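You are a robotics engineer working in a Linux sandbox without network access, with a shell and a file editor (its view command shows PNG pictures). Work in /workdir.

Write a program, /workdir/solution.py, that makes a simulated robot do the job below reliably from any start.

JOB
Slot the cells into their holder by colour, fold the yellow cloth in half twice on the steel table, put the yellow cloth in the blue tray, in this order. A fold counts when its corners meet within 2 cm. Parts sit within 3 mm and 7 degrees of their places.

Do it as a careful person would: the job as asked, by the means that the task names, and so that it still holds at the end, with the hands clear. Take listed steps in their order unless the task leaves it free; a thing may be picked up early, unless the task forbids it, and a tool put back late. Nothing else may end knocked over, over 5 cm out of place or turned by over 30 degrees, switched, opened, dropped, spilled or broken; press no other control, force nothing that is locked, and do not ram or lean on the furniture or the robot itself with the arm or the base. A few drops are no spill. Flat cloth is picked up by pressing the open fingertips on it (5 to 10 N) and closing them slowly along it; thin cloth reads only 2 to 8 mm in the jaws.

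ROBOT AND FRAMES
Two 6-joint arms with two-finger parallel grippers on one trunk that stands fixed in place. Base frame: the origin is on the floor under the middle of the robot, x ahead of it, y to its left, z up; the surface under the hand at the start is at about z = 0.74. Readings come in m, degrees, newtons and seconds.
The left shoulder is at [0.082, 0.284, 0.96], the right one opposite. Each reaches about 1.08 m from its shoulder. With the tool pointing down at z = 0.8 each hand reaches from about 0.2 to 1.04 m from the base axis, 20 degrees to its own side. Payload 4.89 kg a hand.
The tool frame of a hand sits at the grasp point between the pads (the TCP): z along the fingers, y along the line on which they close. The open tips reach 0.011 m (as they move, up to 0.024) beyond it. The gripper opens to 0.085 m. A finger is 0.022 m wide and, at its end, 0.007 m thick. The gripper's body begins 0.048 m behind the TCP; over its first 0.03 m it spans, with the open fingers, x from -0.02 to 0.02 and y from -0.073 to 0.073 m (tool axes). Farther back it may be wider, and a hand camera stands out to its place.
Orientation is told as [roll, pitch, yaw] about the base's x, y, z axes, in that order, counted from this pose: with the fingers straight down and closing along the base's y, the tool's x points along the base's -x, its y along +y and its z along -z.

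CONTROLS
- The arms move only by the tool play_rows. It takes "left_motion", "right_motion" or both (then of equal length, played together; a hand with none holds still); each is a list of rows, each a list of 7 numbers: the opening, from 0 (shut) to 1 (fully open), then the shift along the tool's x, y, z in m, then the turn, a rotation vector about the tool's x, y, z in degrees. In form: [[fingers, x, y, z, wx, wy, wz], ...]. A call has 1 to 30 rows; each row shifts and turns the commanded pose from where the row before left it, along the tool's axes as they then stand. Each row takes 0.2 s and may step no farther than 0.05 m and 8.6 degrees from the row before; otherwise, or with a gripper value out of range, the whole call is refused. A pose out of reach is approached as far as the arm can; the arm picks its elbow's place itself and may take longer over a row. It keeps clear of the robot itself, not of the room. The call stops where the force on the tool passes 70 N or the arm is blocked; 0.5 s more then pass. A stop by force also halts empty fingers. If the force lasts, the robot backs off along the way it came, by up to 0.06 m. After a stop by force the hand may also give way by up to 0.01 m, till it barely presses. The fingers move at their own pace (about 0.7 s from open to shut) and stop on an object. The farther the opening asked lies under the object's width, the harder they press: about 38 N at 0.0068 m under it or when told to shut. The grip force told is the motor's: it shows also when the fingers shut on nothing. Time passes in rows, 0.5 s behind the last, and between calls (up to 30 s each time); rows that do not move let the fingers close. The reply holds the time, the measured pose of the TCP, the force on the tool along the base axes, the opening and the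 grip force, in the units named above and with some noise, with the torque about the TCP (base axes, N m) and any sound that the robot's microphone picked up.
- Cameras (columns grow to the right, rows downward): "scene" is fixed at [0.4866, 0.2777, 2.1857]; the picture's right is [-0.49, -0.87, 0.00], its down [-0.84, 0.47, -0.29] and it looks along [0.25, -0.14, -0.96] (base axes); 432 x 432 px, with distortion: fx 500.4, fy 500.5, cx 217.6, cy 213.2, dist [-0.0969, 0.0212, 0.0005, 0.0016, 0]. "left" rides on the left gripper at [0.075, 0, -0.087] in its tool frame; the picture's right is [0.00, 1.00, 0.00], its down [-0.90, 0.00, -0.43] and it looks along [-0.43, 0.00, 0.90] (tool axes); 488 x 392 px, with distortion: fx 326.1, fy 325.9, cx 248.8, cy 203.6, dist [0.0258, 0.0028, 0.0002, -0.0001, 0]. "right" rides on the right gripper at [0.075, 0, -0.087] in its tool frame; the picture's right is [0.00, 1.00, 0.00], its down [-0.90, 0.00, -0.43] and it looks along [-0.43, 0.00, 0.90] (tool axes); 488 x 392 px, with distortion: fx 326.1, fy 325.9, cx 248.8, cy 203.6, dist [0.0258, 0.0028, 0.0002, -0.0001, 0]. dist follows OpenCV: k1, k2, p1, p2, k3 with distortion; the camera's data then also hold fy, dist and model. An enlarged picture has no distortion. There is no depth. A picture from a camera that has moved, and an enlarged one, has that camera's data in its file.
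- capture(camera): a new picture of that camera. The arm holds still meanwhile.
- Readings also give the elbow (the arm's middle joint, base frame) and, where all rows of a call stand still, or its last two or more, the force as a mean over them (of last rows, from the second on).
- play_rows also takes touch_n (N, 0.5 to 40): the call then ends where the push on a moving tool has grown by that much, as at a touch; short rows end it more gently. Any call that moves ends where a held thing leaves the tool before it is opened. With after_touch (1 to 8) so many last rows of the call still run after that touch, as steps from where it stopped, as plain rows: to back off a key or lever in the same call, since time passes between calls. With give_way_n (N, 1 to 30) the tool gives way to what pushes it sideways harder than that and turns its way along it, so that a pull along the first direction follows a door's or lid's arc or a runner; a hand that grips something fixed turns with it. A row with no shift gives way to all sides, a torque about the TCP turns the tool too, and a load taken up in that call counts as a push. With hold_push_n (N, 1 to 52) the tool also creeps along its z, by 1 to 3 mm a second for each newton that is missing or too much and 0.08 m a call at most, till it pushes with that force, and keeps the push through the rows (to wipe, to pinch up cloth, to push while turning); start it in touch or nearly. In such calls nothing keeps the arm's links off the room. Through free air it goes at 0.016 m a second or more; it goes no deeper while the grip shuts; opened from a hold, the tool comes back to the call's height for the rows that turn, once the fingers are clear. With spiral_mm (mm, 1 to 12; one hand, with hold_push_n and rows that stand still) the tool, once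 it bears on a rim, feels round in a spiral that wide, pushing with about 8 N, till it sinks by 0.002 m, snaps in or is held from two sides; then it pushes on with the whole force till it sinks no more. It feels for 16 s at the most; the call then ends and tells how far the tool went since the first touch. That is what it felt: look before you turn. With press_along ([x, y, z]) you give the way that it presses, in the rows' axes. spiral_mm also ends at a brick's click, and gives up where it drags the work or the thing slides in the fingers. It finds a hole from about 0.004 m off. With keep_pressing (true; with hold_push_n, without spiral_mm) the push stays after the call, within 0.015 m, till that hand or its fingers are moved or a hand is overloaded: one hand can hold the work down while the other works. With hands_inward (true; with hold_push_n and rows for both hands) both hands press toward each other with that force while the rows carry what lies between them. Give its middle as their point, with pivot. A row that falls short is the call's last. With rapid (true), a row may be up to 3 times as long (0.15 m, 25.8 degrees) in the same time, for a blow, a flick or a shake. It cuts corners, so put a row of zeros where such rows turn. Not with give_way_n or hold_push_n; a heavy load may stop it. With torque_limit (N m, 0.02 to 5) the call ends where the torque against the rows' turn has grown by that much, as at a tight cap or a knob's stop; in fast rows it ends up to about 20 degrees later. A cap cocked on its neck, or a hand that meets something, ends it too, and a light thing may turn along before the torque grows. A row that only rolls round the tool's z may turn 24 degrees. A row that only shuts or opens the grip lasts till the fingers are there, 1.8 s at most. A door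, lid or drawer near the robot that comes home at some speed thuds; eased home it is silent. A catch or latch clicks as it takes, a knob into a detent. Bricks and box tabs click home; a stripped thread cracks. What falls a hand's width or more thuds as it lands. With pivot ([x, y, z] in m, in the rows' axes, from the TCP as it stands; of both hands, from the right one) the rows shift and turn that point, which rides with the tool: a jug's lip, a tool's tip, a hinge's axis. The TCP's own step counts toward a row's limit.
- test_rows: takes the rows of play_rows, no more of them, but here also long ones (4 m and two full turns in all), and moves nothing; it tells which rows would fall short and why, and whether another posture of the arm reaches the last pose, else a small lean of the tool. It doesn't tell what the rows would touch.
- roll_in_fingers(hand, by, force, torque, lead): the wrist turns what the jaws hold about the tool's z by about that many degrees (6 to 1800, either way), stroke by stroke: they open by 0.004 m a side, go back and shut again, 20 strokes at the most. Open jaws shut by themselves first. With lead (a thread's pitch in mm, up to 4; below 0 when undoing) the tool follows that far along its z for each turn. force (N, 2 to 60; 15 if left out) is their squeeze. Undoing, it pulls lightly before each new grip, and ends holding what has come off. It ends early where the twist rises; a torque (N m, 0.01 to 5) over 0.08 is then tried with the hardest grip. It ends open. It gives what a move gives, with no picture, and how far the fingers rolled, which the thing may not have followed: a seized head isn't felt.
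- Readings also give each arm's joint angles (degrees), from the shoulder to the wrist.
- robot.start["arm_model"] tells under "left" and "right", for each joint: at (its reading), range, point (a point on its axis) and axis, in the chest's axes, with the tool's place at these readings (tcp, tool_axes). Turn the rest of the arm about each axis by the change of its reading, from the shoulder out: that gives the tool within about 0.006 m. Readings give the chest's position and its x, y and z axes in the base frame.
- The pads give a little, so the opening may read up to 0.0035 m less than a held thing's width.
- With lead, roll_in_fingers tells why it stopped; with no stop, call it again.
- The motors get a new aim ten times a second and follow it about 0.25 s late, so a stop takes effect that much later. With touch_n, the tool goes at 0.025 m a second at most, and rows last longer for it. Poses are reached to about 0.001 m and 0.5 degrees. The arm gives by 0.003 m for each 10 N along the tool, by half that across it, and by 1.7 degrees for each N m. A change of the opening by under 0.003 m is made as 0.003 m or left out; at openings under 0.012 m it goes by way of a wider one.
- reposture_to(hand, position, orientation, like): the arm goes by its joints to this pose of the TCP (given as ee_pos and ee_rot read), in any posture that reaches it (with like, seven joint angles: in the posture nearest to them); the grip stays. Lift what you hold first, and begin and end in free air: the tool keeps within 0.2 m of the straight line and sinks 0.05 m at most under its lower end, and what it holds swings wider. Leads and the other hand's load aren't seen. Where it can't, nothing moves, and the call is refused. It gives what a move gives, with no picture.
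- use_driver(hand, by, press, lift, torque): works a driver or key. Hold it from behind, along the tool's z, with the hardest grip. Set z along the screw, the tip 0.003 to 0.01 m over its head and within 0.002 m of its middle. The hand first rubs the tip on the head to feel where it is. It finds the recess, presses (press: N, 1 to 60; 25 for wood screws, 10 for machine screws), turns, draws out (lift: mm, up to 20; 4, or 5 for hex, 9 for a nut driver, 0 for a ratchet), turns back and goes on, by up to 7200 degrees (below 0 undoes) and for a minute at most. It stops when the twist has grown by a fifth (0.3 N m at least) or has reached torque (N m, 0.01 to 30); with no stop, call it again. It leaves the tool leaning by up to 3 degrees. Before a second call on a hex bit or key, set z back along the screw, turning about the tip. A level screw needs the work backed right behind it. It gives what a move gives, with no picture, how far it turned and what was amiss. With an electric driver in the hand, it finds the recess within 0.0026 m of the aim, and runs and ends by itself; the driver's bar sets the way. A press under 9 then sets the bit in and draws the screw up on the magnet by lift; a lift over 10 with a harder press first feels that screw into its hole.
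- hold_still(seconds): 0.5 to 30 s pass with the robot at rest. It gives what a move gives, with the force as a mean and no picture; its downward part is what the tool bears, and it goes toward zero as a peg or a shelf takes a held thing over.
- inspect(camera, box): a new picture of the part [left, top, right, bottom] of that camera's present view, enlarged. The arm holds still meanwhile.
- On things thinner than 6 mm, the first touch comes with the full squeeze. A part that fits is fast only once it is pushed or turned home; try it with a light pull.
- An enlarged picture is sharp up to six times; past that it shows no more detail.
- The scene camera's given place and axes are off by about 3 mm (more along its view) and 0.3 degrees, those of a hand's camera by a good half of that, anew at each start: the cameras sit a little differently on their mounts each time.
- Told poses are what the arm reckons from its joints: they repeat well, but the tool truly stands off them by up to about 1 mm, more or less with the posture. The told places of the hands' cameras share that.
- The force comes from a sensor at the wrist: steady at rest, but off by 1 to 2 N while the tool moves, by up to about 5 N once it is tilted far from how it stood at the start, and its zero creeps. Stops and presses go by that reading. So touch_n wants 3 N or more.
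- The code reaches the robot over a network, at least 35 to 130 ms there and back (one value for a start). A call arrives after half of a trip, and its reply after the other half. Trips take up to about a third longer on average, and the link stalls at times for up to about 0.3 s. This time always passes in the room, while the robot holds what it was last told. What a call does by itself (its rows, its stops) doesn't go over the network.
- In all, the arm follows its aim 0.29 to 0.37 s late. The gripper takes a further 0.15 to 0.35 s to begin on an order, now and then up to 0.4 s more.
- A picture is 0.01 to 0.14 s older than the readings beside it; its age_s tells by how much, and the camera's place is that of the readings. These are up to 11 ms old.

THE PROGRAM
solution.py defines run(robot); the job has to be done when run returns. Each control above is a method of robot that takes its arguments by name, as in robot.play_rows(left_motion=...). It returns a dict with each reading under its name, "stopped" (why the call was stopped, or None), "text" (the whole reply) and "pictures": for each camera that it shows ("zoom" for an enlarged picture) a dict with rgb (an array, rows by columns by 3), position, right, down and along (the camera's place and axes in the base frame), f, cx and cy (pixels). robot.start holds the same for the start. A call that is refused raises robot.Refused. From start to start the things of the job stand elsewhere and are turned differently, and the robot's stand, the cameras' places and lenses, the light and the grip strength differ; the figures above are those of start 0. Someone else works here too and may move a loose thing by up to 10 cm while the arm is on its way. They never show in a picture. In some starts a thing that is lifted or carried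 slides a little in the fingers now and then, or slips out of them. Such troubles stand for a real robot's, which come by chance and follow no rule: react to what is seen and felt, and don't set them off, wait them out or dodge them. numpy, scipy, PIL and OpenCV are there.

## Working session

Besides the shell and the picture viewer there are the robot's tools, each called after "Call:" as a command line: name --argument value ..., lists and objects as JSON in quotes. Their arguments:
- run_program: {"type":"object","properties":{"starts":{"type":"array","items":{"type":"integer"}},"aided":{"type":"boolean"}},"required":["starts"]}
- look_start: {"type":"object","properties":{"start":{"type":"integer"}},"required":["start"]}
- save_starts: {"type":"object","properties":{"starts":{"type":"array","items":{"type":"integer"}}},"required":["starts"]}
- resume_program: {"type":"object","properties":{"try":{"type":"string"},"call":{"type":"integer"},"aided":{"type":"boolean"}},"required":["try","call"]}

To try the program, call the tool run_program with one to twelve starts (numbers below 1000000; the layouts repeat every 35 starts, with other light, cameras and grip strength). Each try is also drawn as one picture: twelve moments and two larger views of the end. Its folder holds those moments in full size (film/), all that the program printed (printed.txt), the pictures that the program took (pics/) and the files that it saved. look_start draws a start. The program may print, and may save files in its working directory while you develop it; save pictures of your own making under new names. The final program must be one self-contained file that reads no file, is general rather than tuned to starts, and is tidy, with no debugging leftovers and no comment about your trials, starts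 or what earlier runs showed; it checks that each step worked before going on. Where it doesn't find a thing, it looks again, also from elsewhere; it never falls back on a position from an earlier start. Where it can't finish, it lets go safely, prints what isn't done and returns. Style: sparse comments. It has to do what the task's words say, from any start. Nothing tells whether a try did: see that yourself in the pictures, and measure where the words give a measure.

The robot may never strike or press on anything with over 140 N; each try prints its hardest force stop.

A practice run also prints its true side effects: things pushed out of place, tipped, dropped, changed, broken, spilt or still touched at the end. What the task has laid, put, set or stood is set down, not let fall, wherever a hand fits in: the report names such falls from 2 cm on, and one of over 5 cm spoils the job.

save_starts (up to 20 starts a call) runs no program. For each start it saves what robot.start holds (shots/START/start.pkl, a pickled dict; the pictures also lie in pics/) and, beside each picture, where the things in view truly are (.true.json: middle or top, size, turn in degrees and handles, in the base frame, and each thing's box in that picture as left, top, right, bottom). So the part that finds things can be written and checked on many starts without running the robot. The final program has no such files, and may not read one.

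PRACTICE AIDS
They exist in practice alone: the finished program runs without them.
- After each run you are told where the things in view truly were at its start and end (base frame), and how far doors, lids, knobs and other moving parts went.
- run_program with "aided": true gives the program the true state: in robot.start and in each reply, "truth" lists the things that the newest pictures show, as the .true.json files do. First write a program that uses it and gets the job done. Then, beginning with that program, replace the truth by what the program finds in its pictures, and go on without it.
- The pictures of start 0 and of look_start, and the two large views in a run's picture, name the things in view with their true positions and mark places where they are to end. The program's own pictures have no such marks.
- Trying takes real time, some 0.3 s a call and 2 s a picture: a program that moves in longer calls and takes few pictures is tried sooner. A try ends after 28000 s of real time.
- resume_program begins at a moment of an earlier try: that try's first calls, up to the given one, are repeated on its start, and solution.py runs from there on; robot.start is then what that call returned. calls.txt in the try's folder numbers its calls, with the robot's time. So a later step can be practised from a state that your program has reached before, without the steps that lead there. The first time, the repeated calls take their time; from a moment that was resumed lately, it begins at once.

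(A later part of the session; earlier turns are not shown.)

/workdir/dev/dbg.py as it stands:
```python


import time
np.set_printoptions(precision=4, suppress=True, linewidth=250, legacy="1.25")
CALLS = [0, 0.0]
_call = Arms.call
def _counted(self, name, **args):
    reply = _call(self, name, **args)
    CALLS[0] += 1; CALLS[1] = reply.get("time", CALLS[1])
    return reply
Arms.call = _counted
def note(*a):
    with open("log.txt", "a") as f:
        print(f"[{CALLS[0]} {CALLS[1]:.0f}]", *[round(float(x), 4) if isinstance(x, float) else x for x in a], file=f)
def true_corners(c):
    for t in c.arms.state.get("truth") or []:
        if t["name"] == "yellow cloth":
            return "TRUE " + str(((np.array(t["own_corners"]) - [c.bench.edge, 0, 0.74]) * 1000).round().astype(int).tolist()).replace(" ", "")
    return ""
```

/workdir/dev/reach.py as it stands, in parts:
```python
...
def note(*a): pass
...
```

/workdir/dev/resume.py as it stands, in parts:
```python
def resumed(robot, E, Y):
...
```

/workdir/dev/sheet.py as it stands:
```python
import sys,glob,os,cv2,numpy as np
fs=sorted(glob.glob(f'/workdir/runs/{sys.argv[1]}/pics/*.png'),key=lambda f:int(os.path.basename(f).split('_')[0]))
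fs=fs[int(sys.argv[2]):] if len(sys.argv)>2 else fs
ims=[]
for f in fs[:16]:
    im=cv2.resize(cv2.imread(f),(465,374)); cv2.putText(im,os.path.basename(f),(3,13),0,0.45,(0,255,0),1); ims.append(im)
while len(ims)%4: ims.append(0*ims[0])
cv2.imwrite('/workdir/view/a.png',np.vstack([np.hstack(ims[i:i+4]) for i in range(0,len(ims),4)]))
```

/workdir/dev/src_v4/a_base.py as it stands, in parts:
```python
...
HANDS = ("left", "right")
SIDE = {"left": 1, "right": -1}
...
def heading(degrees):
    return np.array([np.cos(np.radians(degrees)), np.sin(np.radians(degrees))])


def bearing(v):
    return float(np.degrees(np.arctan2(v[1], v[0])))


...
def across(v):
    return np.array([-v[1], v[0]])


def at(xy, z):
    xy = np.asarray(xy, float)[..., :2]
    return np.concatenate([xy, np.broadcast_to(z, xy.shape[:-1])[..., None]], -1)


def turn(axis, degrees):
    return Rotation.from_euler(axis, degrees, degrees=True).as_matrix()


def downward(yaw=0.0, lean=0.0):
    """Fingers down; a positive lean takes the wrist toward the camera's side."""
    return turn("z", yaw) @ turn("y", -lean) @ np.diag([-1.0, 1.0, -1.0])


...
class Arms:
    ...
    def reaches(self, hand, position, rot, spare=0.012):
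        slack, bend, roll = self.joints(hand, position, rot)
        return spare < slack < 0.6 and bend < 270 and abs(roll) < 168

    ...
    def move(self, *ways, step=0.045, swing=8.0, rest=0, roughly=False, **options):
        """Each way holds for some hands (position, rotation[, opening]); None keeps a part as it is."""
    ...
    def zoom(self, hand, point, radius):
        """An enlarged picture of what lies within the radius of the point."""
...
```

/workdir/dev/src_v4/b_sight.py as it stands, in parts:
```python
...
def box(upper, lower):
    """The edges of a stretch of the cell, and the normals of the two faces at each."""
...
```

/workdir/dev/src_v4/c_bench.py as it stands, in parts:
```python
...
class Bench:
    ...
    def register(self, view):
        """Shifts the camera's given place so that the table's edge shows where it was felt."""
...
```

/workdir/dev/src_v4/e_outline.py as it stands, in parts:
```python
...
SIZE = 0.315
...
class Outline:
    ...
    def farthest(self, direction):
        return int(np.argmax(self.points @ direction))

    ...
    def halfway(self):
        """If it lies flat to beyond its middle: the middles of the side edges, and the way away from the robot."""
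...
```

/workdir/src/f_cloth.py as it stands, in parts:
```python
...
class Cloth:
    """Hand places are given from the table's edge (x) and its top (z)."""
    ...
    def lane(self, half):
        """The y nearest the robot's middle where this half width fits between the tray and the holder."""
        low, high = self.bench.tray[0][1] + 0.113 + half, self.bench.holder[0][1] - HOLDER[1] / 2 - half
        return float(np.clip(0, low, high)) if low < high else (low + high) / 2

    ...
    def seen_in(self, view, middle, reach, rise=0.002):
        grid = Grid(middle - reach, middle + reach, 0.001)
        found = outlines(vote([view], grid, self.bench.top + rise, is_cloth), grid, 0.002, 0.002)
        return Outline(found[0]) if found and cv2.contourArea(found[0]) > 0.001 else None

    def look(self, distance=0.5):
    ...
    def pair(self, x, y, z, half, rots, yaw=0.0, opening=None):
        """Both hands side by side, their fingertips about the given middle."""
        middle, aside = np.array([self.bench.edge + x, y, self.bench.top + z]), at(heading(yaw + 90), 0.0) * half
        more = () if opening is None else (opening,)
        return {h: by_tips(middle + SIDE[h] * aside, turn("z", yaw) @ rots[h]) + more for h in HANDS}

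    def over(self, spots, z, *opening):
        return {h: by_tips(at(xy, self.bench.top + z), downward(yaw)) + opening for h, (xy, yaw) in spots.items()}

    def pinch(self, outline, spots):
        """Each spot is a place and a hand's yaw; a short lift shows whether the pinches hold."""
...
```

View /workdir/view/b.png

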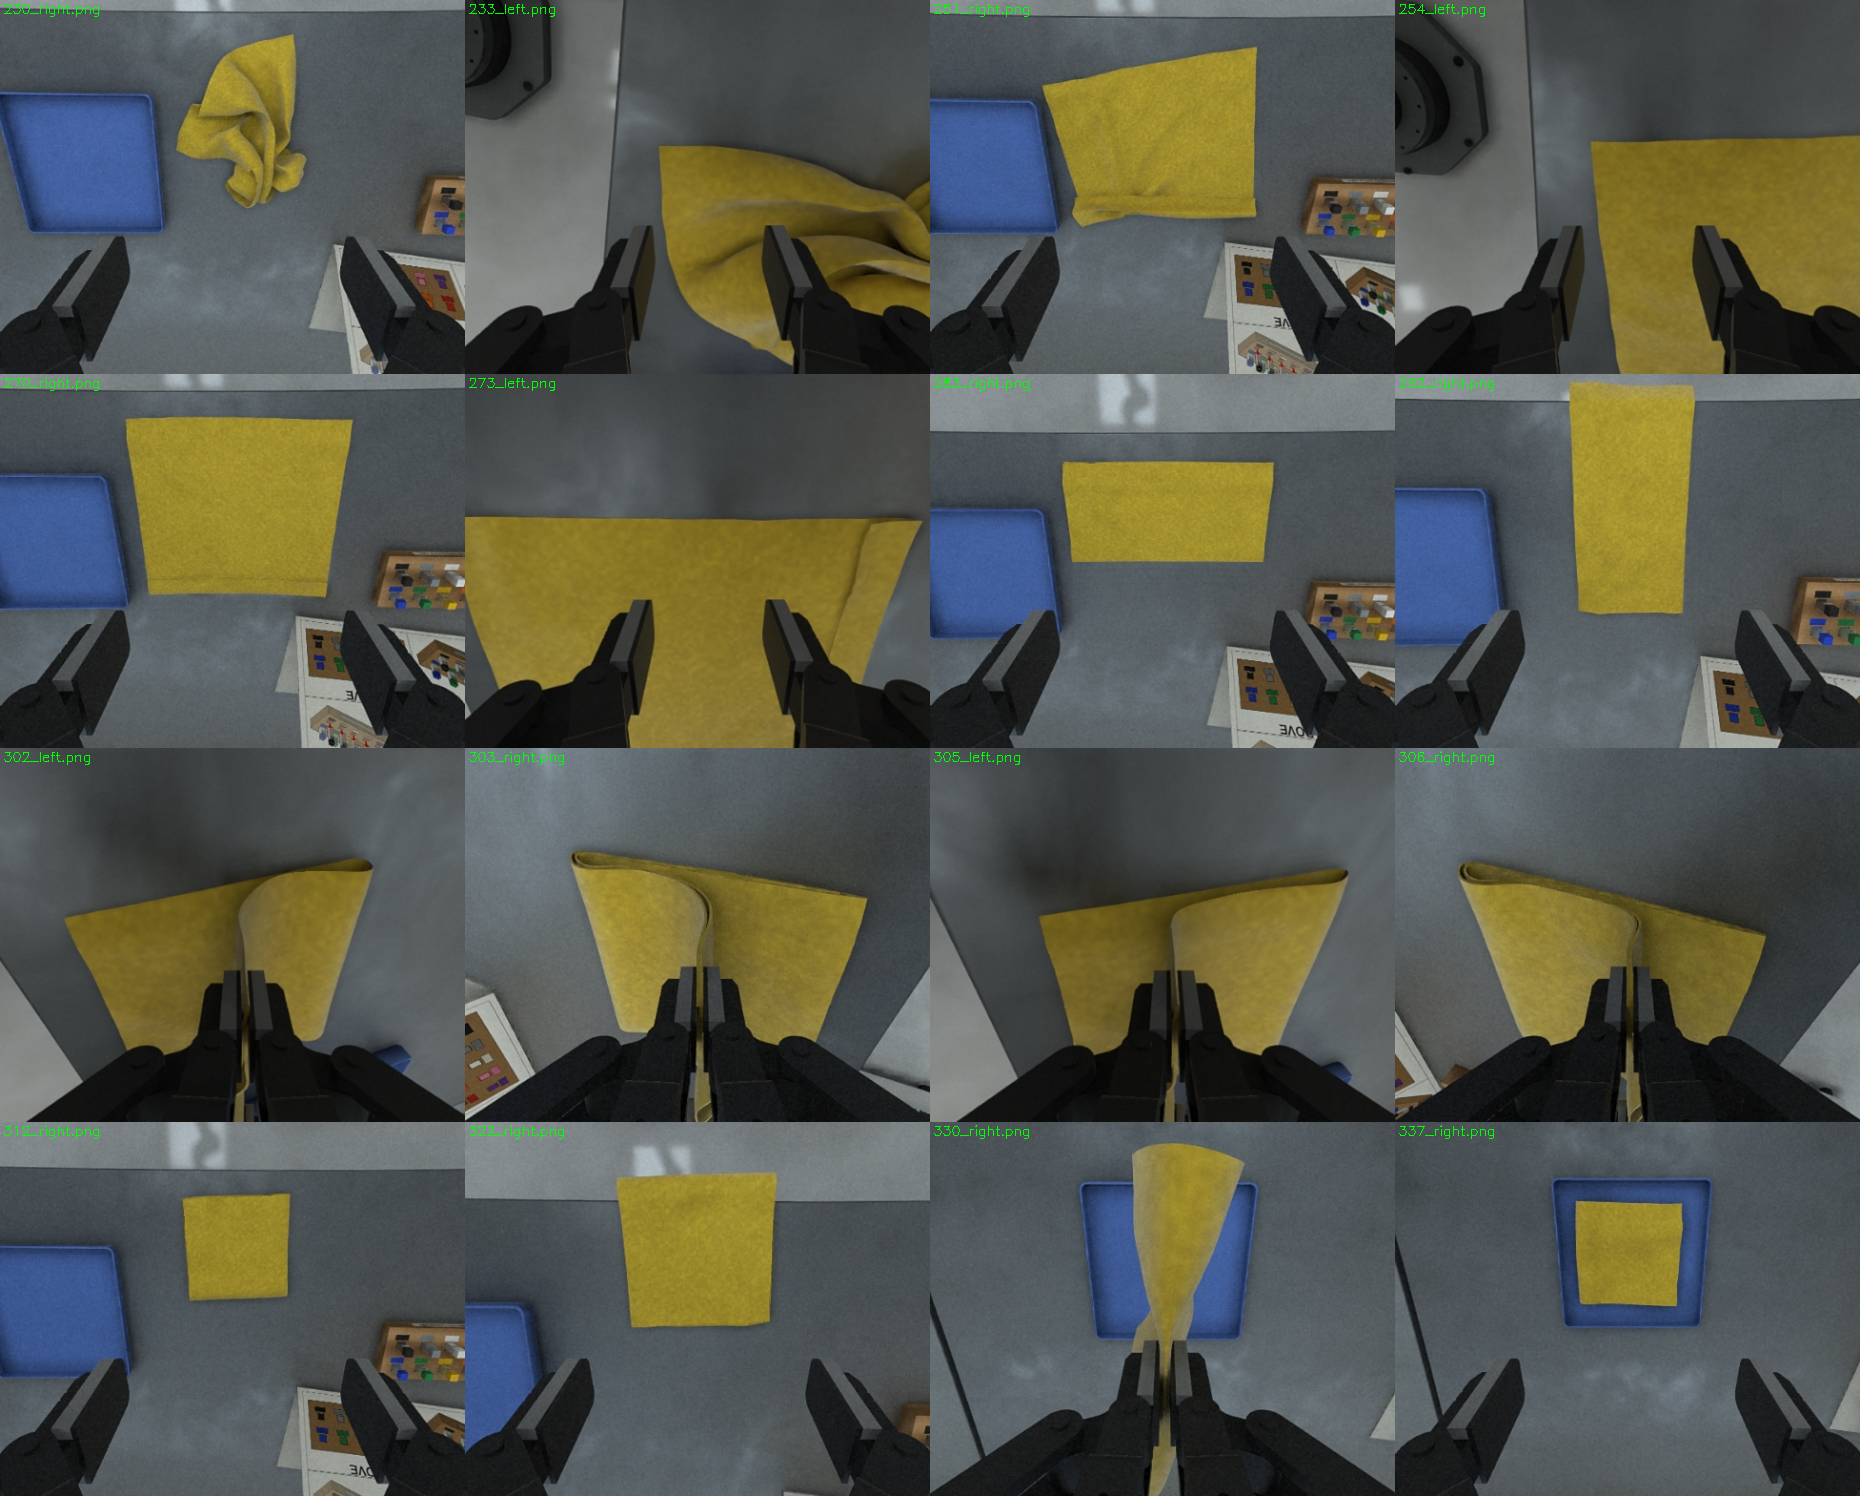

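View /workdir/view/a.png

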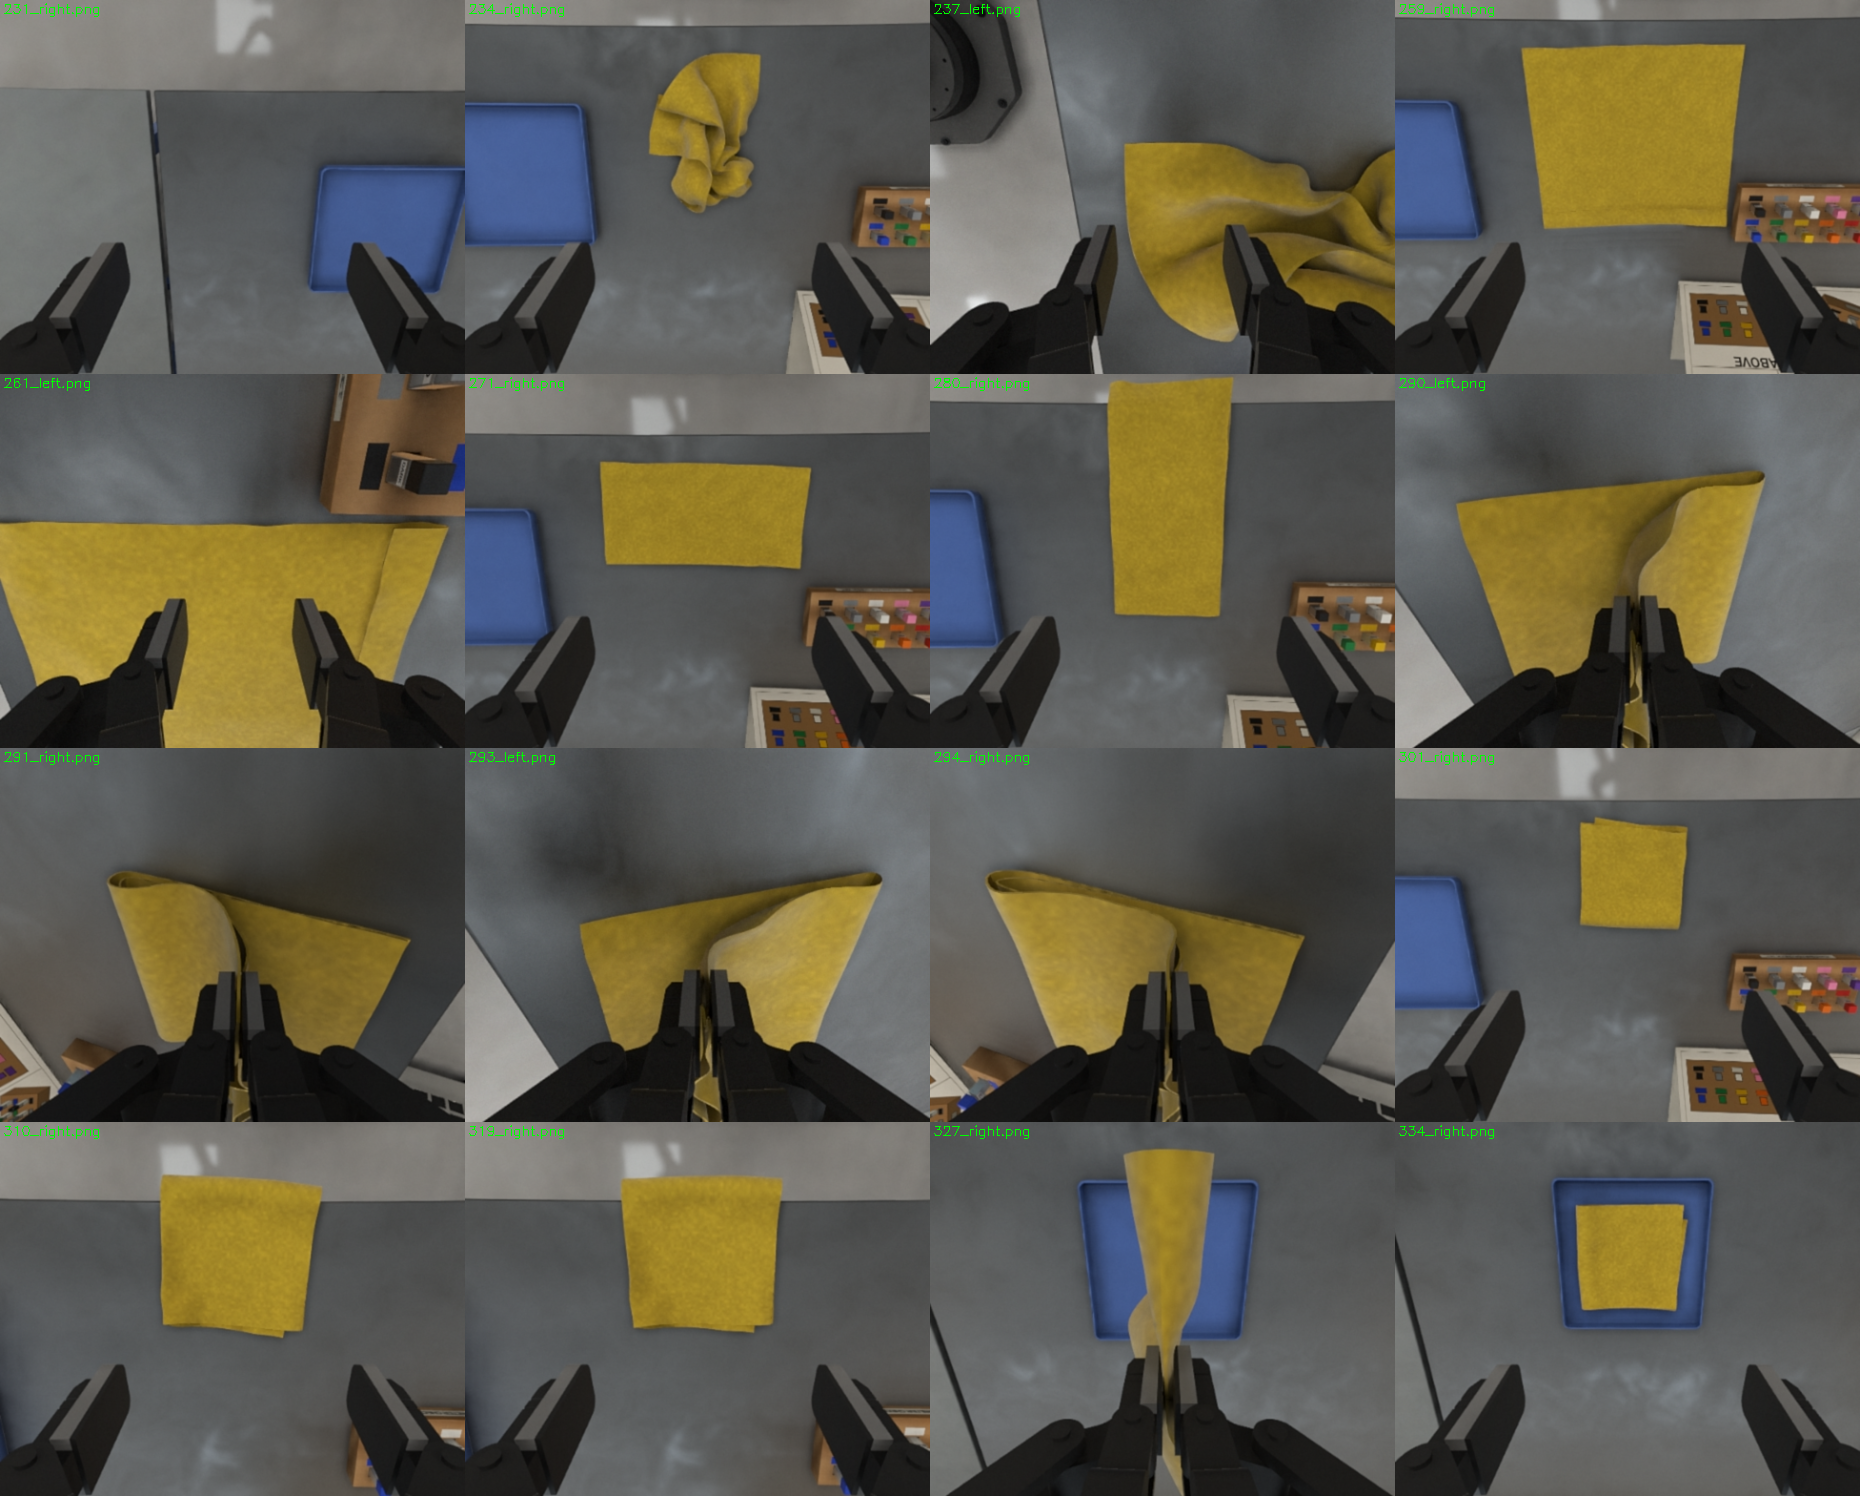

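```bash
cd /workdir && python3 - <<'EOF'
import cv2,numpy as np
def crop(run,n,box,size=(600,480),gain=2.2):
    im=cv2.imread(f'runs/059_start{run}/pics/{n}.png')[box[1]:box[3],box[0]:box[2]]
    im=cv2.resize(im,size,interpolation=cv2.INTER_CUBIC).astype(np.float32)
    m=np.median(im.reshape(-1,3),0)
    im=np.clip((im-m)*1.5+m*1.1,0,255).astype(np.uint8)
    cv2.putText(im,f'{run} {n}',(3,15),0,0.5,(0,255,0),1); return im
ims=[crop(581186,'273_left',(330,120,488,246)),crop(581186,'283_right',(125,70,275,190)),crop(581186,'303_right',(290,90,440,210)),
crop(736135,'280_right',(170,0,330,128)),crop(736135,'291_right',(100,110,340,392)),crop(736135,'301_right',(175,55,325,205))]
cv2.imwrite('view/a.png',np.vstack([np.hstack(ims[:3]),np.hstack(ims[3:])]))
EOF
cat dev/resume.py; cat dev/x7.py; cat build.sh; sed -n 225,300p runs/059_start736135/calls.txt | tr '\n' ';' | cut -c1-3000
```

```text
def resumed(robot, E, Y):
    st = dict(robot.start); st["arm_model"] = {'left': {'point': [[0.06, 0.42, 0.0]]}, 'right': {'point': [[0.06, -0.42, 0.0]]}}
    pics = {}
    for h in HANDS:
        rep = robot.capture(camera=h); pics[h] = rep["pictures"][h]; st.update(rep)
    st["pictures"] = pics
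    robot.start = st
    arms = Arms(robot); bench = Bench(arms)
    for h in HANDS:
        if st[h + "_gripper_force"] > 10: arms.opening[h] = 0.0
    bench.top, bench.edge = 0.7394, E - 0.010
    bench.tray = np.array([E + 0.207, Y - 0.34]), 0.0
    bench.holder = np.array([E + 0.279, Y + 0.31, 0.7654]), 0.0
    return arms, bench
def truth_of(arms, name="yellow cloth"):
    return next((t for t in arms.state.get("truth") or [] if t["name"] == name), None)
def run(robot):
    arms, bench = resumed(robot, 0.5802, -0.01)
    c = Cloth(arms, bench)
    arms.opening = {h: 0.0 for h in HANDS}
    y = 0.0
    def T(tag):
        for h in HANDS: arms.look(h)
        note(tag, true_corners(c), (arms.force("right") - arms.force("left"))[1] / 2)
    def R(l): return {h: turn("y", l) @ downward(-90 * SIDE[h]) for h in HANDS}
    spots = {'left': (np.array([0.7646, 0.1393]), -90.42064721972497), 'right': (np.array([ 0.7615, -0.1383]), 89.57935278027503)}
    half = 0.1388 + 0.001
    arms.move(c.over(spots, 0.185), step=0.03, roughly=True)
    T("top")
    arms.move(c.pair(-0.03, y, 0.19, half, R(0)), step=0.03, roughly=True)
    T("hang")
    arms.move(*[c.pair(x, y, z, half, R(l)) for x, z, l in ((-0.03, 0.1, 0), (0.09, 0.04, 0), (0.18, 0.008, 0))], step=0.025)
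    T("down")
    arms.move({**{h: (None, None, 0.021) for h in HANDS}, "rows": 3})
    arms.move({**c.pair(0.18, y, 0.11, half, R(0)), "step": 0.03})
    T("up")
    arms.move(c.pair(0.15, y, 0.25, 0.2, R(0)), roughly=True)
    c.middle = np.array([bench.edge + 0.11, y]); c.look()
#!/bin/bash
# build.sh [final | extra files...]
cd /workdir
if [ "$1" = final ]; then cat src/*.py | grep -v '#dbg$' > solution.py; else cat src/*.py dev/dbg.py "$@" > solution.py; fi
python3 -m py_compile solution.py && wc -l solution.py
225 367.0 s capture;226 370.8 s play_rows;227 374.3 s play_rows;228 376.2 s play_rows;229 379.5 s play_rows;230 383.0 s play_rows;231 387.6 s play_rows;232 390.7 s play_rows;233 393.9 s play_rows;234 394.0 s capture;235 396.4 s play_rows;236 399.4 s play_rows;237 400.7 s play_rows;238 405.2 s play_rows;239 406.3 s play_rows;240 407.2 s play_rows;241 409.3 s play_rows;242 409.4 s capture;243 412.8 s play_rows;244 415.7 s play_rows;245 417.6 s play_rows;246 420.3 s play_rows;247 421.6 s play_rows;248 424.8 s play_rows;249 429.8 s play_rows;250 433.1 s play_rows;251 433.2 s capture;252 433.3 s capture;253 434.8 s play_rows;254 434.9 s capture;255 434.9 s capture;256 436.5 s play_rows;257 439.8 s play_rows;258 442.1 s play_rows;259 445.2 s play_rows;260 448.4 s play_rows;261 448.4 s capture;262 452.1 s play_rows;263 455.0 s play_rows;264 456.3 s play_rows;265 463.0 s play_rows;266 465.1 s play_rows;267 466.2 s play_rows;268 467.1 s play_rows;269 470.2 s play_rows;270 470.3 s capture;271 472.2 s play_rows;272 475.1 s play_rows;273 476.4 s play_rows;274 477.3 s play_rows;275 478.4 s play_rows;276 479.3 s play_rows;277 480.9 s play_rows;278 480.9 s capture;279 484.2 s play_rows;280 486.9 s play_rows;281 488.8 s play_rows;282 491.5 s play_rows;283 494.2 s play_rows;284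 498.1 s play_rows;285 498.2 s capture;286 501.4 s play_rows;287 506.1 s play_rows;288 508.7 s play_rows;289 511.0 s play_rows;290 511.9 s play_rows;291 513.7 s play_rows;292 513.8 s capture;293 514.8 s play_rows;294 516.9 s play_rows;
```

View /workdir/view/a.png

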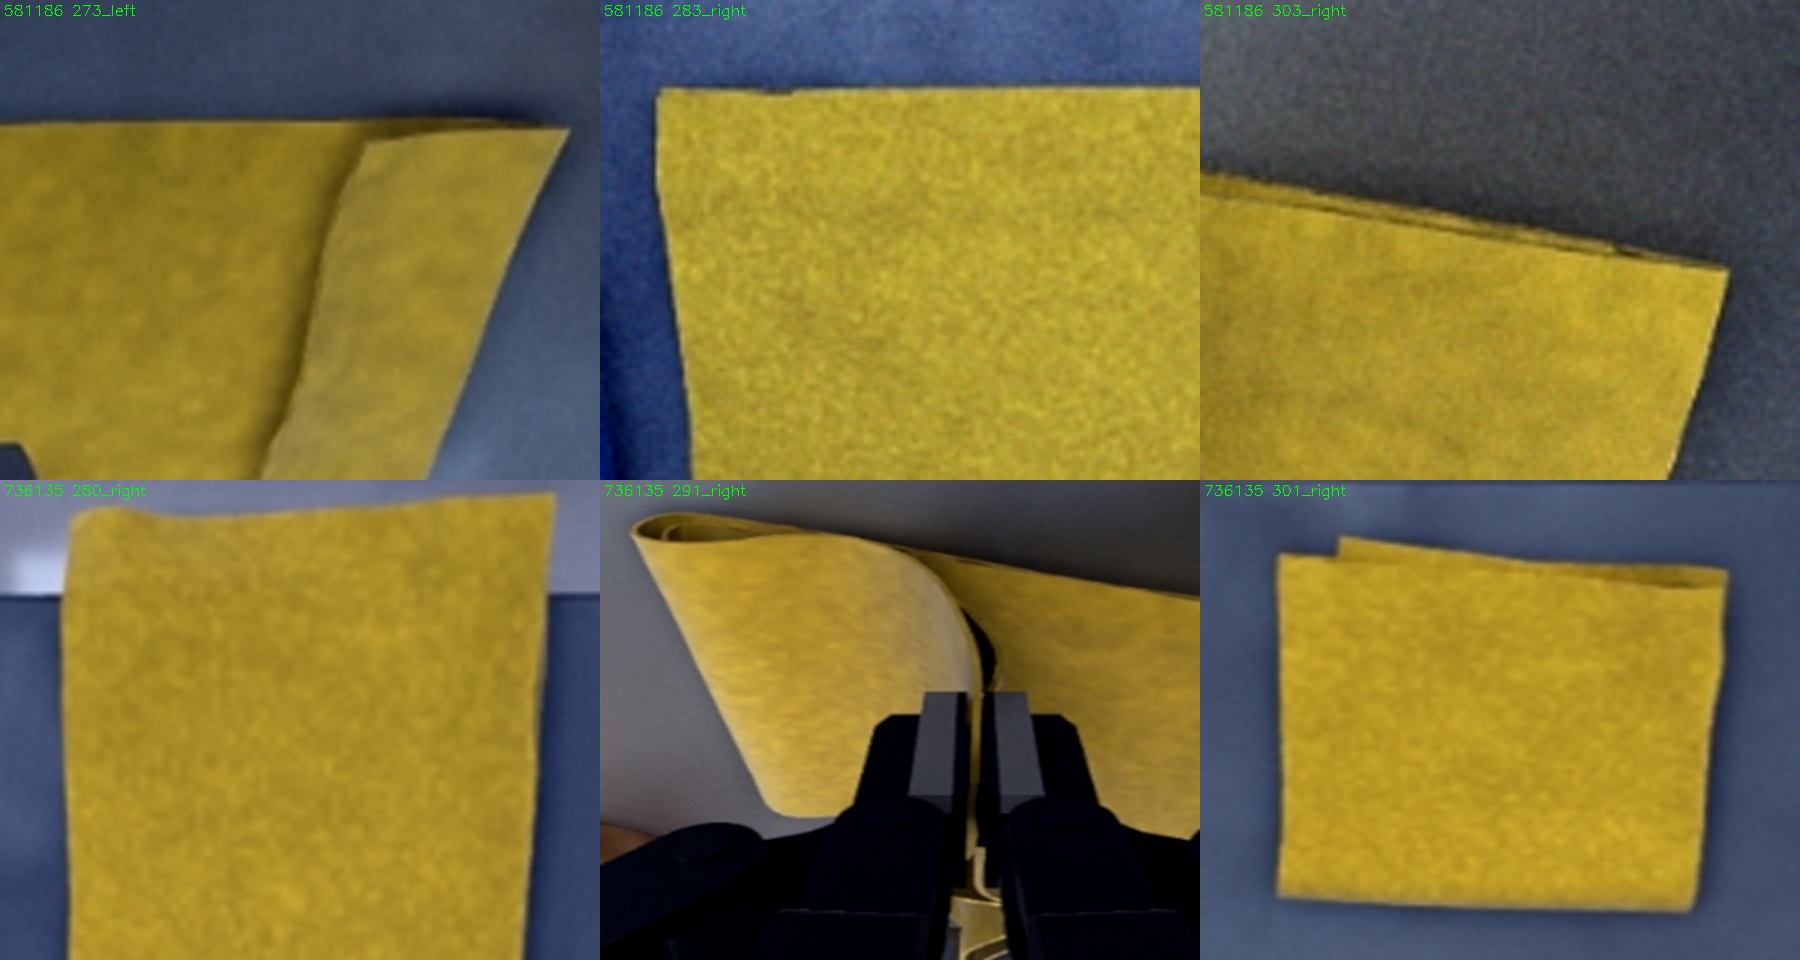

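```bash
cd /workdir && for s in 581186 736135; do echo $s; grep capture runs/059_start$s/calls.txt | tail -17 | tr '\n' ';'; echo; ls runs/059_start$s/pics | grep png | tail -17 | tr '\n' ' '; echo; done; cat dev/dbg.py; cat dev/full.py; grep -n '#dbg' src/f_cloth.py; cat dev/at.py
```

```text
581186
194 297.5 s capture;197 305.4 s capture;199 311.7 s capture;216 344.8 s capture;218 348.7 s capture;233 386.5 s capture;235 390.3 s capture;244 423.7 s capture;252 438.6 s capture;261 463.5 s capture;262 463.5 s capture;264 465.1 s capture;265 465.1 s capture;271 478.0 s capture;280 499.4 s capture;287 515.7 s capture;294 530.6 s capture;
227_right.png 230_right.png 233_left.png 251_right.png 254_left.png 270_right.png 273_left.png 283_right.png 292_right.png 302_left.png 303_right.png 305_left.png 306_right.png 312_right.png 322_right.png 330_right.png 337_right.png 
736135
197 309.4 s capture;198 309.4 s capture;201 317.4 s capture;203 324.0 s capture;223 363.3 s capture;225 367.0 s capture;234 394.0 s capture;242 409.4 s capture;251 433.2 s capture;252 433.3 s capture;254 434.9 s capture;255 434.9 s capture;261 448.4 s capture;270 470.3 s capture;278 480.9 s capture;285 498.2 s capture;292 513.8 s capture;
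230_left.png 231_right.png 234_right.png 237_left.png 259_right.png 261_left.png 271_right.png 280_right.png 290_left.png 291_right.png 293_left.png 294_right.png 301_right.png 310_right.png 319_right.png 327_right.png 334_right.png 


import time
np.set_printoptions(precision=4, suppress=True, linewidth=250, legacy="1.25")
CALLS = [0, 0.0]
_call = Arms.call
def _counted(self, name, **args):
    reply = _call(self, name, **args)
    CALLS[0] += 1; CALLS[1] = reply.get("time", CALLS[1])
    return reply
Arms.call = _counted
def note(*a):
    with open("log.txt", "a") as f:
        print(f"[{CALLS[0]} {CALLS[1]:.0f}]", *[round(float(x), 4) if isinstance(x, float) else x for x in a], file=f)
def true_corners(c):
    for t in c.arms.state.get("truth") or []:
        if t["name"] == "yellow cloth":
            return "TRUE " + str(((np.array(t["own_corners"]) - [c.bench.edge, 0, 0.74]) * 1000).round().astype(int).tolist()).replace(" ", "")
    return ""

def run(robot):
    arms = Arms(robot)
    bench = Bench(arms)
    cloth = Cloth(arms, bench)
    bench.explore()
    try:
        Cells(arms, bench).slot_all(cloth)
    except Trouble as t:
        print("GAVE UP", t)
    note("CELLS DONE")
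    try:
        cloth.fold_and_stow()
    except Trouble as t:
        print("GAVE UP", t)
    arms.look("right")
    note("END", true_corners(cloth))
    for hand in HANDS:
        bench.withdraw(hand)
33:                    note("UNTIDY", self.folds)  #dbg
44:                note("TROUBLE", trouble)  #dbg
75:            note("look", outline.middle - [bench.edge, 0], outline.size, outline.yaw, outline.area / outline.size.prod(), true_corners(self))  #dbg
88:        note("  widths", [self.arms.width(h) for h in hands])  #dbg
110:        note("  agreed", agreed)  #dbg
165:        note("spread", choice and choice[0], self.spreads, [round(h[0], 2) for h in hems[:4]], round(outline.area / SIZE ** 2, 2))  #dbg
211:                note("turn back", xy, tip, true_corners(self))  #dbg
224:        note("bring", middle - outline.middle, angle)  #dbg
246:        note("shake", hand, xy, yaw)  #dbg
264:        note("  stretch", 2 * half, pull)  #dbg
274:        note("first", spots, self.bench.skew)  #dbg
284:        note("  lean", lean)  #dbg
298:        note("slide", hand, start, yaw, end, angle)  #dbg
324:        note("  under", [arms.force(h) for h in spots])  #dbg
339:            note("  ends", ends - [edge, 0], yaw, np.ravel(length))  #dbg
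367:            note("  corners", corners - [bench.edge, 0], yaw, place, true_corners(self))  #dbg
371:        note("fold", y, over)  #dbg
381:            note("  LAID", np.linalg.norm(left - right) - width, bearing(left - right) - 90, true_corners(self))  #dbg
388:        arms.look("right"); note("  down", true_corners(self))  #dbg
390:        arms.look("right"); note("  opened", true_corners(self))  #dbg
431:        arms.look("right"); note("  down", true_corners(self))  #dbg
444:            note("  tray", tray, bench.tray, true_corners(self))  #dbg
453:        note("settle", np.abs((outline.points - middle) @ turn("z", yaw)[:2, :2]).max())  #dbg
# at.py RUN call call ...: the pictures of these calls side by side
exec(open('dev/aims.py').read())
import sys
d='runs/'+sys.argv[1]
fs=sorted(glob.glob(d+'/pics/*.png'),key=lambda f:int(os.path.basename(f).split('_')[0]))
calls=[l.split() for l in open(d+'/calls.txt')]
caps=[int(c[0]) for c in calls if c[-1] in('inspect','capture')]
by=dict(zip(caps,[f for f in fs if not os.path.basename(f).startswith('000')]))
ims=[]
for a in sys.argv[2:]:
    rng=[c for c in caps if int(a.split('-')[0])<=c<=int(a.split('-')[-1])]
    for c in rng:
        p=pic(by[c]); im=cv2.resize(cv2.imread(by[c]),(465,374)); cv2.putText(im,f"{c} {os.path.basename(by[c])}",(3,13),0,0.45,(0,255,0),1); ims.append(im)
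        print(c,by[c],np.round(p['position'],3),np.round(p['along'],2))
while len(ims)%4: ims.append(0*ims[0])
cv2.imwrite('view/a.png',np.vstack([np.hstack(ims[i:i+4]) for i in range(0,len(ims),4)]))
```

```bash
cd /workdir && cat > dev/x8.py <<'EOF'
def run(robot):
    arms, bench = resumed(robot, 0.5802, YY)
    c = Cloth(arms, bench)
    c.middle = np.array([bench.edge + 0.16, c.lane(0.175)])
    view = arms.look("right"); bench.register(view)
    outline = c.seen_in(view, c.middle, 0.3)
    note("start", true_corners(c))
    for s in (1, -1):
        arms.zoom("right", at(outline[outline.farthest(heading(45 * s))] - [0.015, 0.02 * s], bench.top), 0.04)
    y = c.lane(0.175)
    middles, ahead = outline.halfway()
    spots = {h: (middles[h] - SIDE[h] * 0.016 * across(ahead), bearing(ahead) - 90 * SIDE[h]) for h in HANDS}
    c.pinch(outline, spots)
    def both(x, z, lean=0, half=SIZE / 2 - 0.012):
        return c.pair(x, y, z, half, {h: turn("y", lean) @ downward(-90 * SIDE[h]) for h in HANDS})
    def T(tag):
        for h in HANDS: arms.look(h)
        note(tag, true_corners(c))
    lean = max(a for a in range(0, 26, 5) if not a or all(arms.reaches(h, *both(0.19, 0, a)[h]) for h in HANDS))
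    arms.move(c.over(spots, 0.185), both(-0.03, 0.19), step=0.03, roughly=True)
    T("hang")
    arms.move(both(-0.03, 0.1), both(0.09, 0.04, lean), both(0.18, 0.009, lean), step=0.025)
    T("down")
    arms.move({**{h: (None, None, 0.021) for h in HANDS}, "rows": 3},
              {**both(0.18 + 0.0008 * lean, 0.06, 0.8 * lean), "step": 0.03},
              both(0.18, 0.11), both(0.15, 0.25, half=0.2), roughly=True)
    c.middle = np.array([bench.edge + 0.11, y]); outline = c.look()
    for s in (1, -1):
        arms.zoom("right", at(outline[outline.farthest(heading(180 - 45 * s))] - [-0.015, 0.02 * s], bench.top), 0.04)
EOF
echo "YY=0.04" > dev/y.py; ./build.sh dev/resume.py dev/x8.py dev/y.py
```

```text
1656 solution.py
```

Call:
resume_program --try "059_start581186" --call 233 --aided true

```text
start 581186: the program ran to its end; ended at 420 s after 22 calls; force stops 0; side effects: none; picture: runs/060_start581186/film.png
truly, at the start (base frame, m): red reference cell middle [0.801, 0.476, 0.764], turned 172.0 degrees; orange reference cell middle [0.693, 0.227, 0.764], turned -113.0 degrees; yellow reference cell middle [0.792, 0.177, 0.764], turned 60.0 degrees; green reference cell middle [0.667, 0.537, 0.764], turned 4.0 degrees; blue reference cell middle [0.679, 0.189, 0.764], turned 63.0 degrees; purple reference cell middle [0.784, 0.389, 0.764], turned -13.0 degrees; pink reference cell middle [0.831, 0.222, 0.764], turned 136.0 degrees; white reference cell middle [0.719, 0.462, 0.764], turned 177.0 degrees; grey reference cell middle [0.617, 0.285, 0.764], turned 158.0 degrees; black reference cell middle [0.722, 0.263, 0.764], turned -155.0 degrees; yellow cloth middle [0.753, -0.034, 0.758], its own corners [[0.757, 0.004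, 0.741], [0.83, -0.068, 0.741], [0.763, -0.16, 0.741], [0.598, 0.015, 0.741]], 32% lying open; steel table top [0.974, 0.04, 0.74], turned -90.0 degrees; cel tray top [0.79, -0.3, 0.744], turned -90.0 degrees; blue tray middle [0.79, -0.3, 0.751], turned -90.0 degrees; wooden cell holder middle [0.86, 0.35, 0.753], turned -90.0 degrees
truly, at the end (base frame, m): red reference cell middle [0.881, 0.429, 0.772], turned -91.0 degrees; orange reference cell middle [0.88, 0.388, 0.772], turned -91.0 degrees; yellow reference cell middle [0.879, 0.348, 0.772], turned -91.0 degrees; green reference cell middle [0.878, 0.308, 0.772], turned -91.0 degrees; blue reference cell middle [0.877, 0.268, 0.772], turned -90.0 degrees; purple reference cell middle [0.839, 0.429, 0.772], turned -91.0 degrees; pink reference cell middle [0.838, 0.389, 0.772], turned -90.0 degrees; white reference cell middle [0.837, 0.349, 0.772], turned -90.0 degrees; grey reference cell middle [0.836, 0.31, 0.772], turned -91.0 degrees; black reference cell middle [0.836, 0.269, 0.772], turned -90.0 degrees; yellow cloth middle [0.685, 0.003, 0.742], its own corners [[0.613, 0.16, 0.741], [0.609, -0.152, 0.741], [0.612, -0.153, 0.742], [0.612, 0.161, 0.744]], 50% lying open; steel table top [0.974, 0.04, 0.74], turned -90.0 degrees; cel tray top [0.79, -0.3, 0.744], turned -90.0 degrees
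```

```bash
cd /workdir; cat runs/060_start581186/log.txt; python3 dev/sheet.py 060_start581186 -12
```

```text
[1 0] start TRUE [[292,159,6],[285,-153,3],[35,-152,1],[36,164,2]]
[3 0]   halfway 0.3111 [0.0024, 0.0011, 0.0014] [-0.012, -0.02] 0.8799
[5 390]   agreed 0.9476
[7 400]   widths [0.0024, 0.0024]
[8 401]   widths [0.0024, 0.0024]
[11 405] hang TRUE [[-17,159,50],[-13,-151,48],[-24,-153,49],[-24,160,48]]
[14 408] down TRUE [[42,161,1],[39,-152,1],[42,-153,2],[41,161,4]]
[18 420] look [ 0.1167 -0.0004] [0.1562 0.318 ] -0.5837 0.9774 TRUE [[43,160,1],[39,-152,1],[42,-153,2],[42,161,4]]
```

View /workdir/view/a.png

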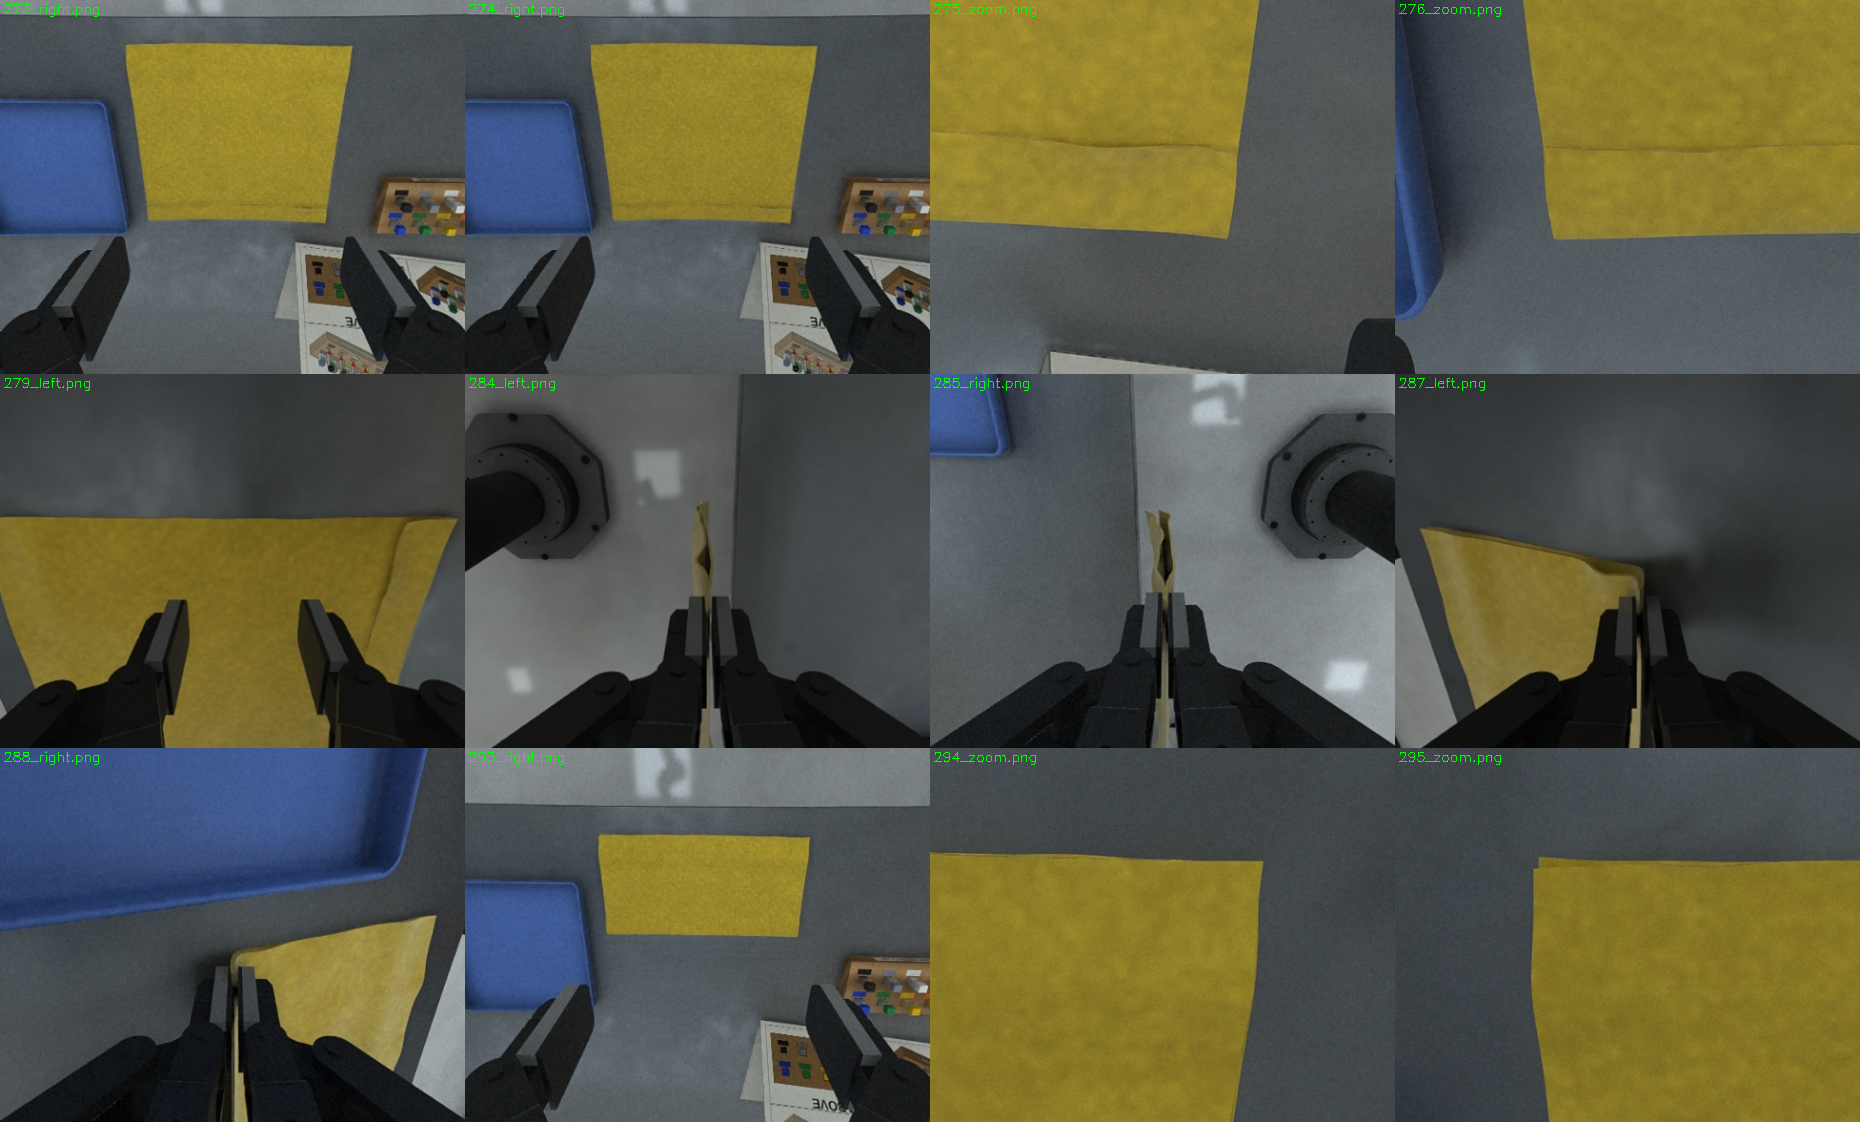

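```bash
cd /workdir && cp dev/final_v2.py solution.py && python3 - <<'EOF'
import cv2,numpy as np
def crop(run,n,box,size=(600,480)):
    im=cv2.imread(f'runs/059_start{run}/pics/{n}.png')[box[1]:box[3],box[0]:box[2]]
    im=cv2.resize(im,size,interpolation=cv2.INTER_CUBIC).astype(np.float32)
    m=np.array([40,150,170.])
    g=im[...,1]; sel=im[...,2]-im[...,0]>50
    med=np.median(g[sel]); out=np.clip((cv2.GaussianBlur(g,(0,0),2.5)-med)*4+150,0,255).astype(np.uint8)
    out=cv2.cvtColor(out,cv2.COLOR_GRAY2BGR); out[~sel]=(90,40,40)
    cv2.putText(out,f'{run} {n}',(3,15),0,0.5,(0,255,0),1); return out
ims=[crop(581186,'283_right',(125,50,375,250)),crop(581186,'292_right',(110,0,435,260)),crop(581186,'312_right',(170,60,332,190)),
crop(581186,'322_right',(130,40,355,220)),crop(736135,'271_right',(125,50,375,250)),crop(736135,'280_right',(110,0,435,260))]
cv2.imwrite('view/a.png',np.vstack([np.hstack(ims[:3]),np.hstack(ims[3:])]))
EOF
```

```text
(no output)
```

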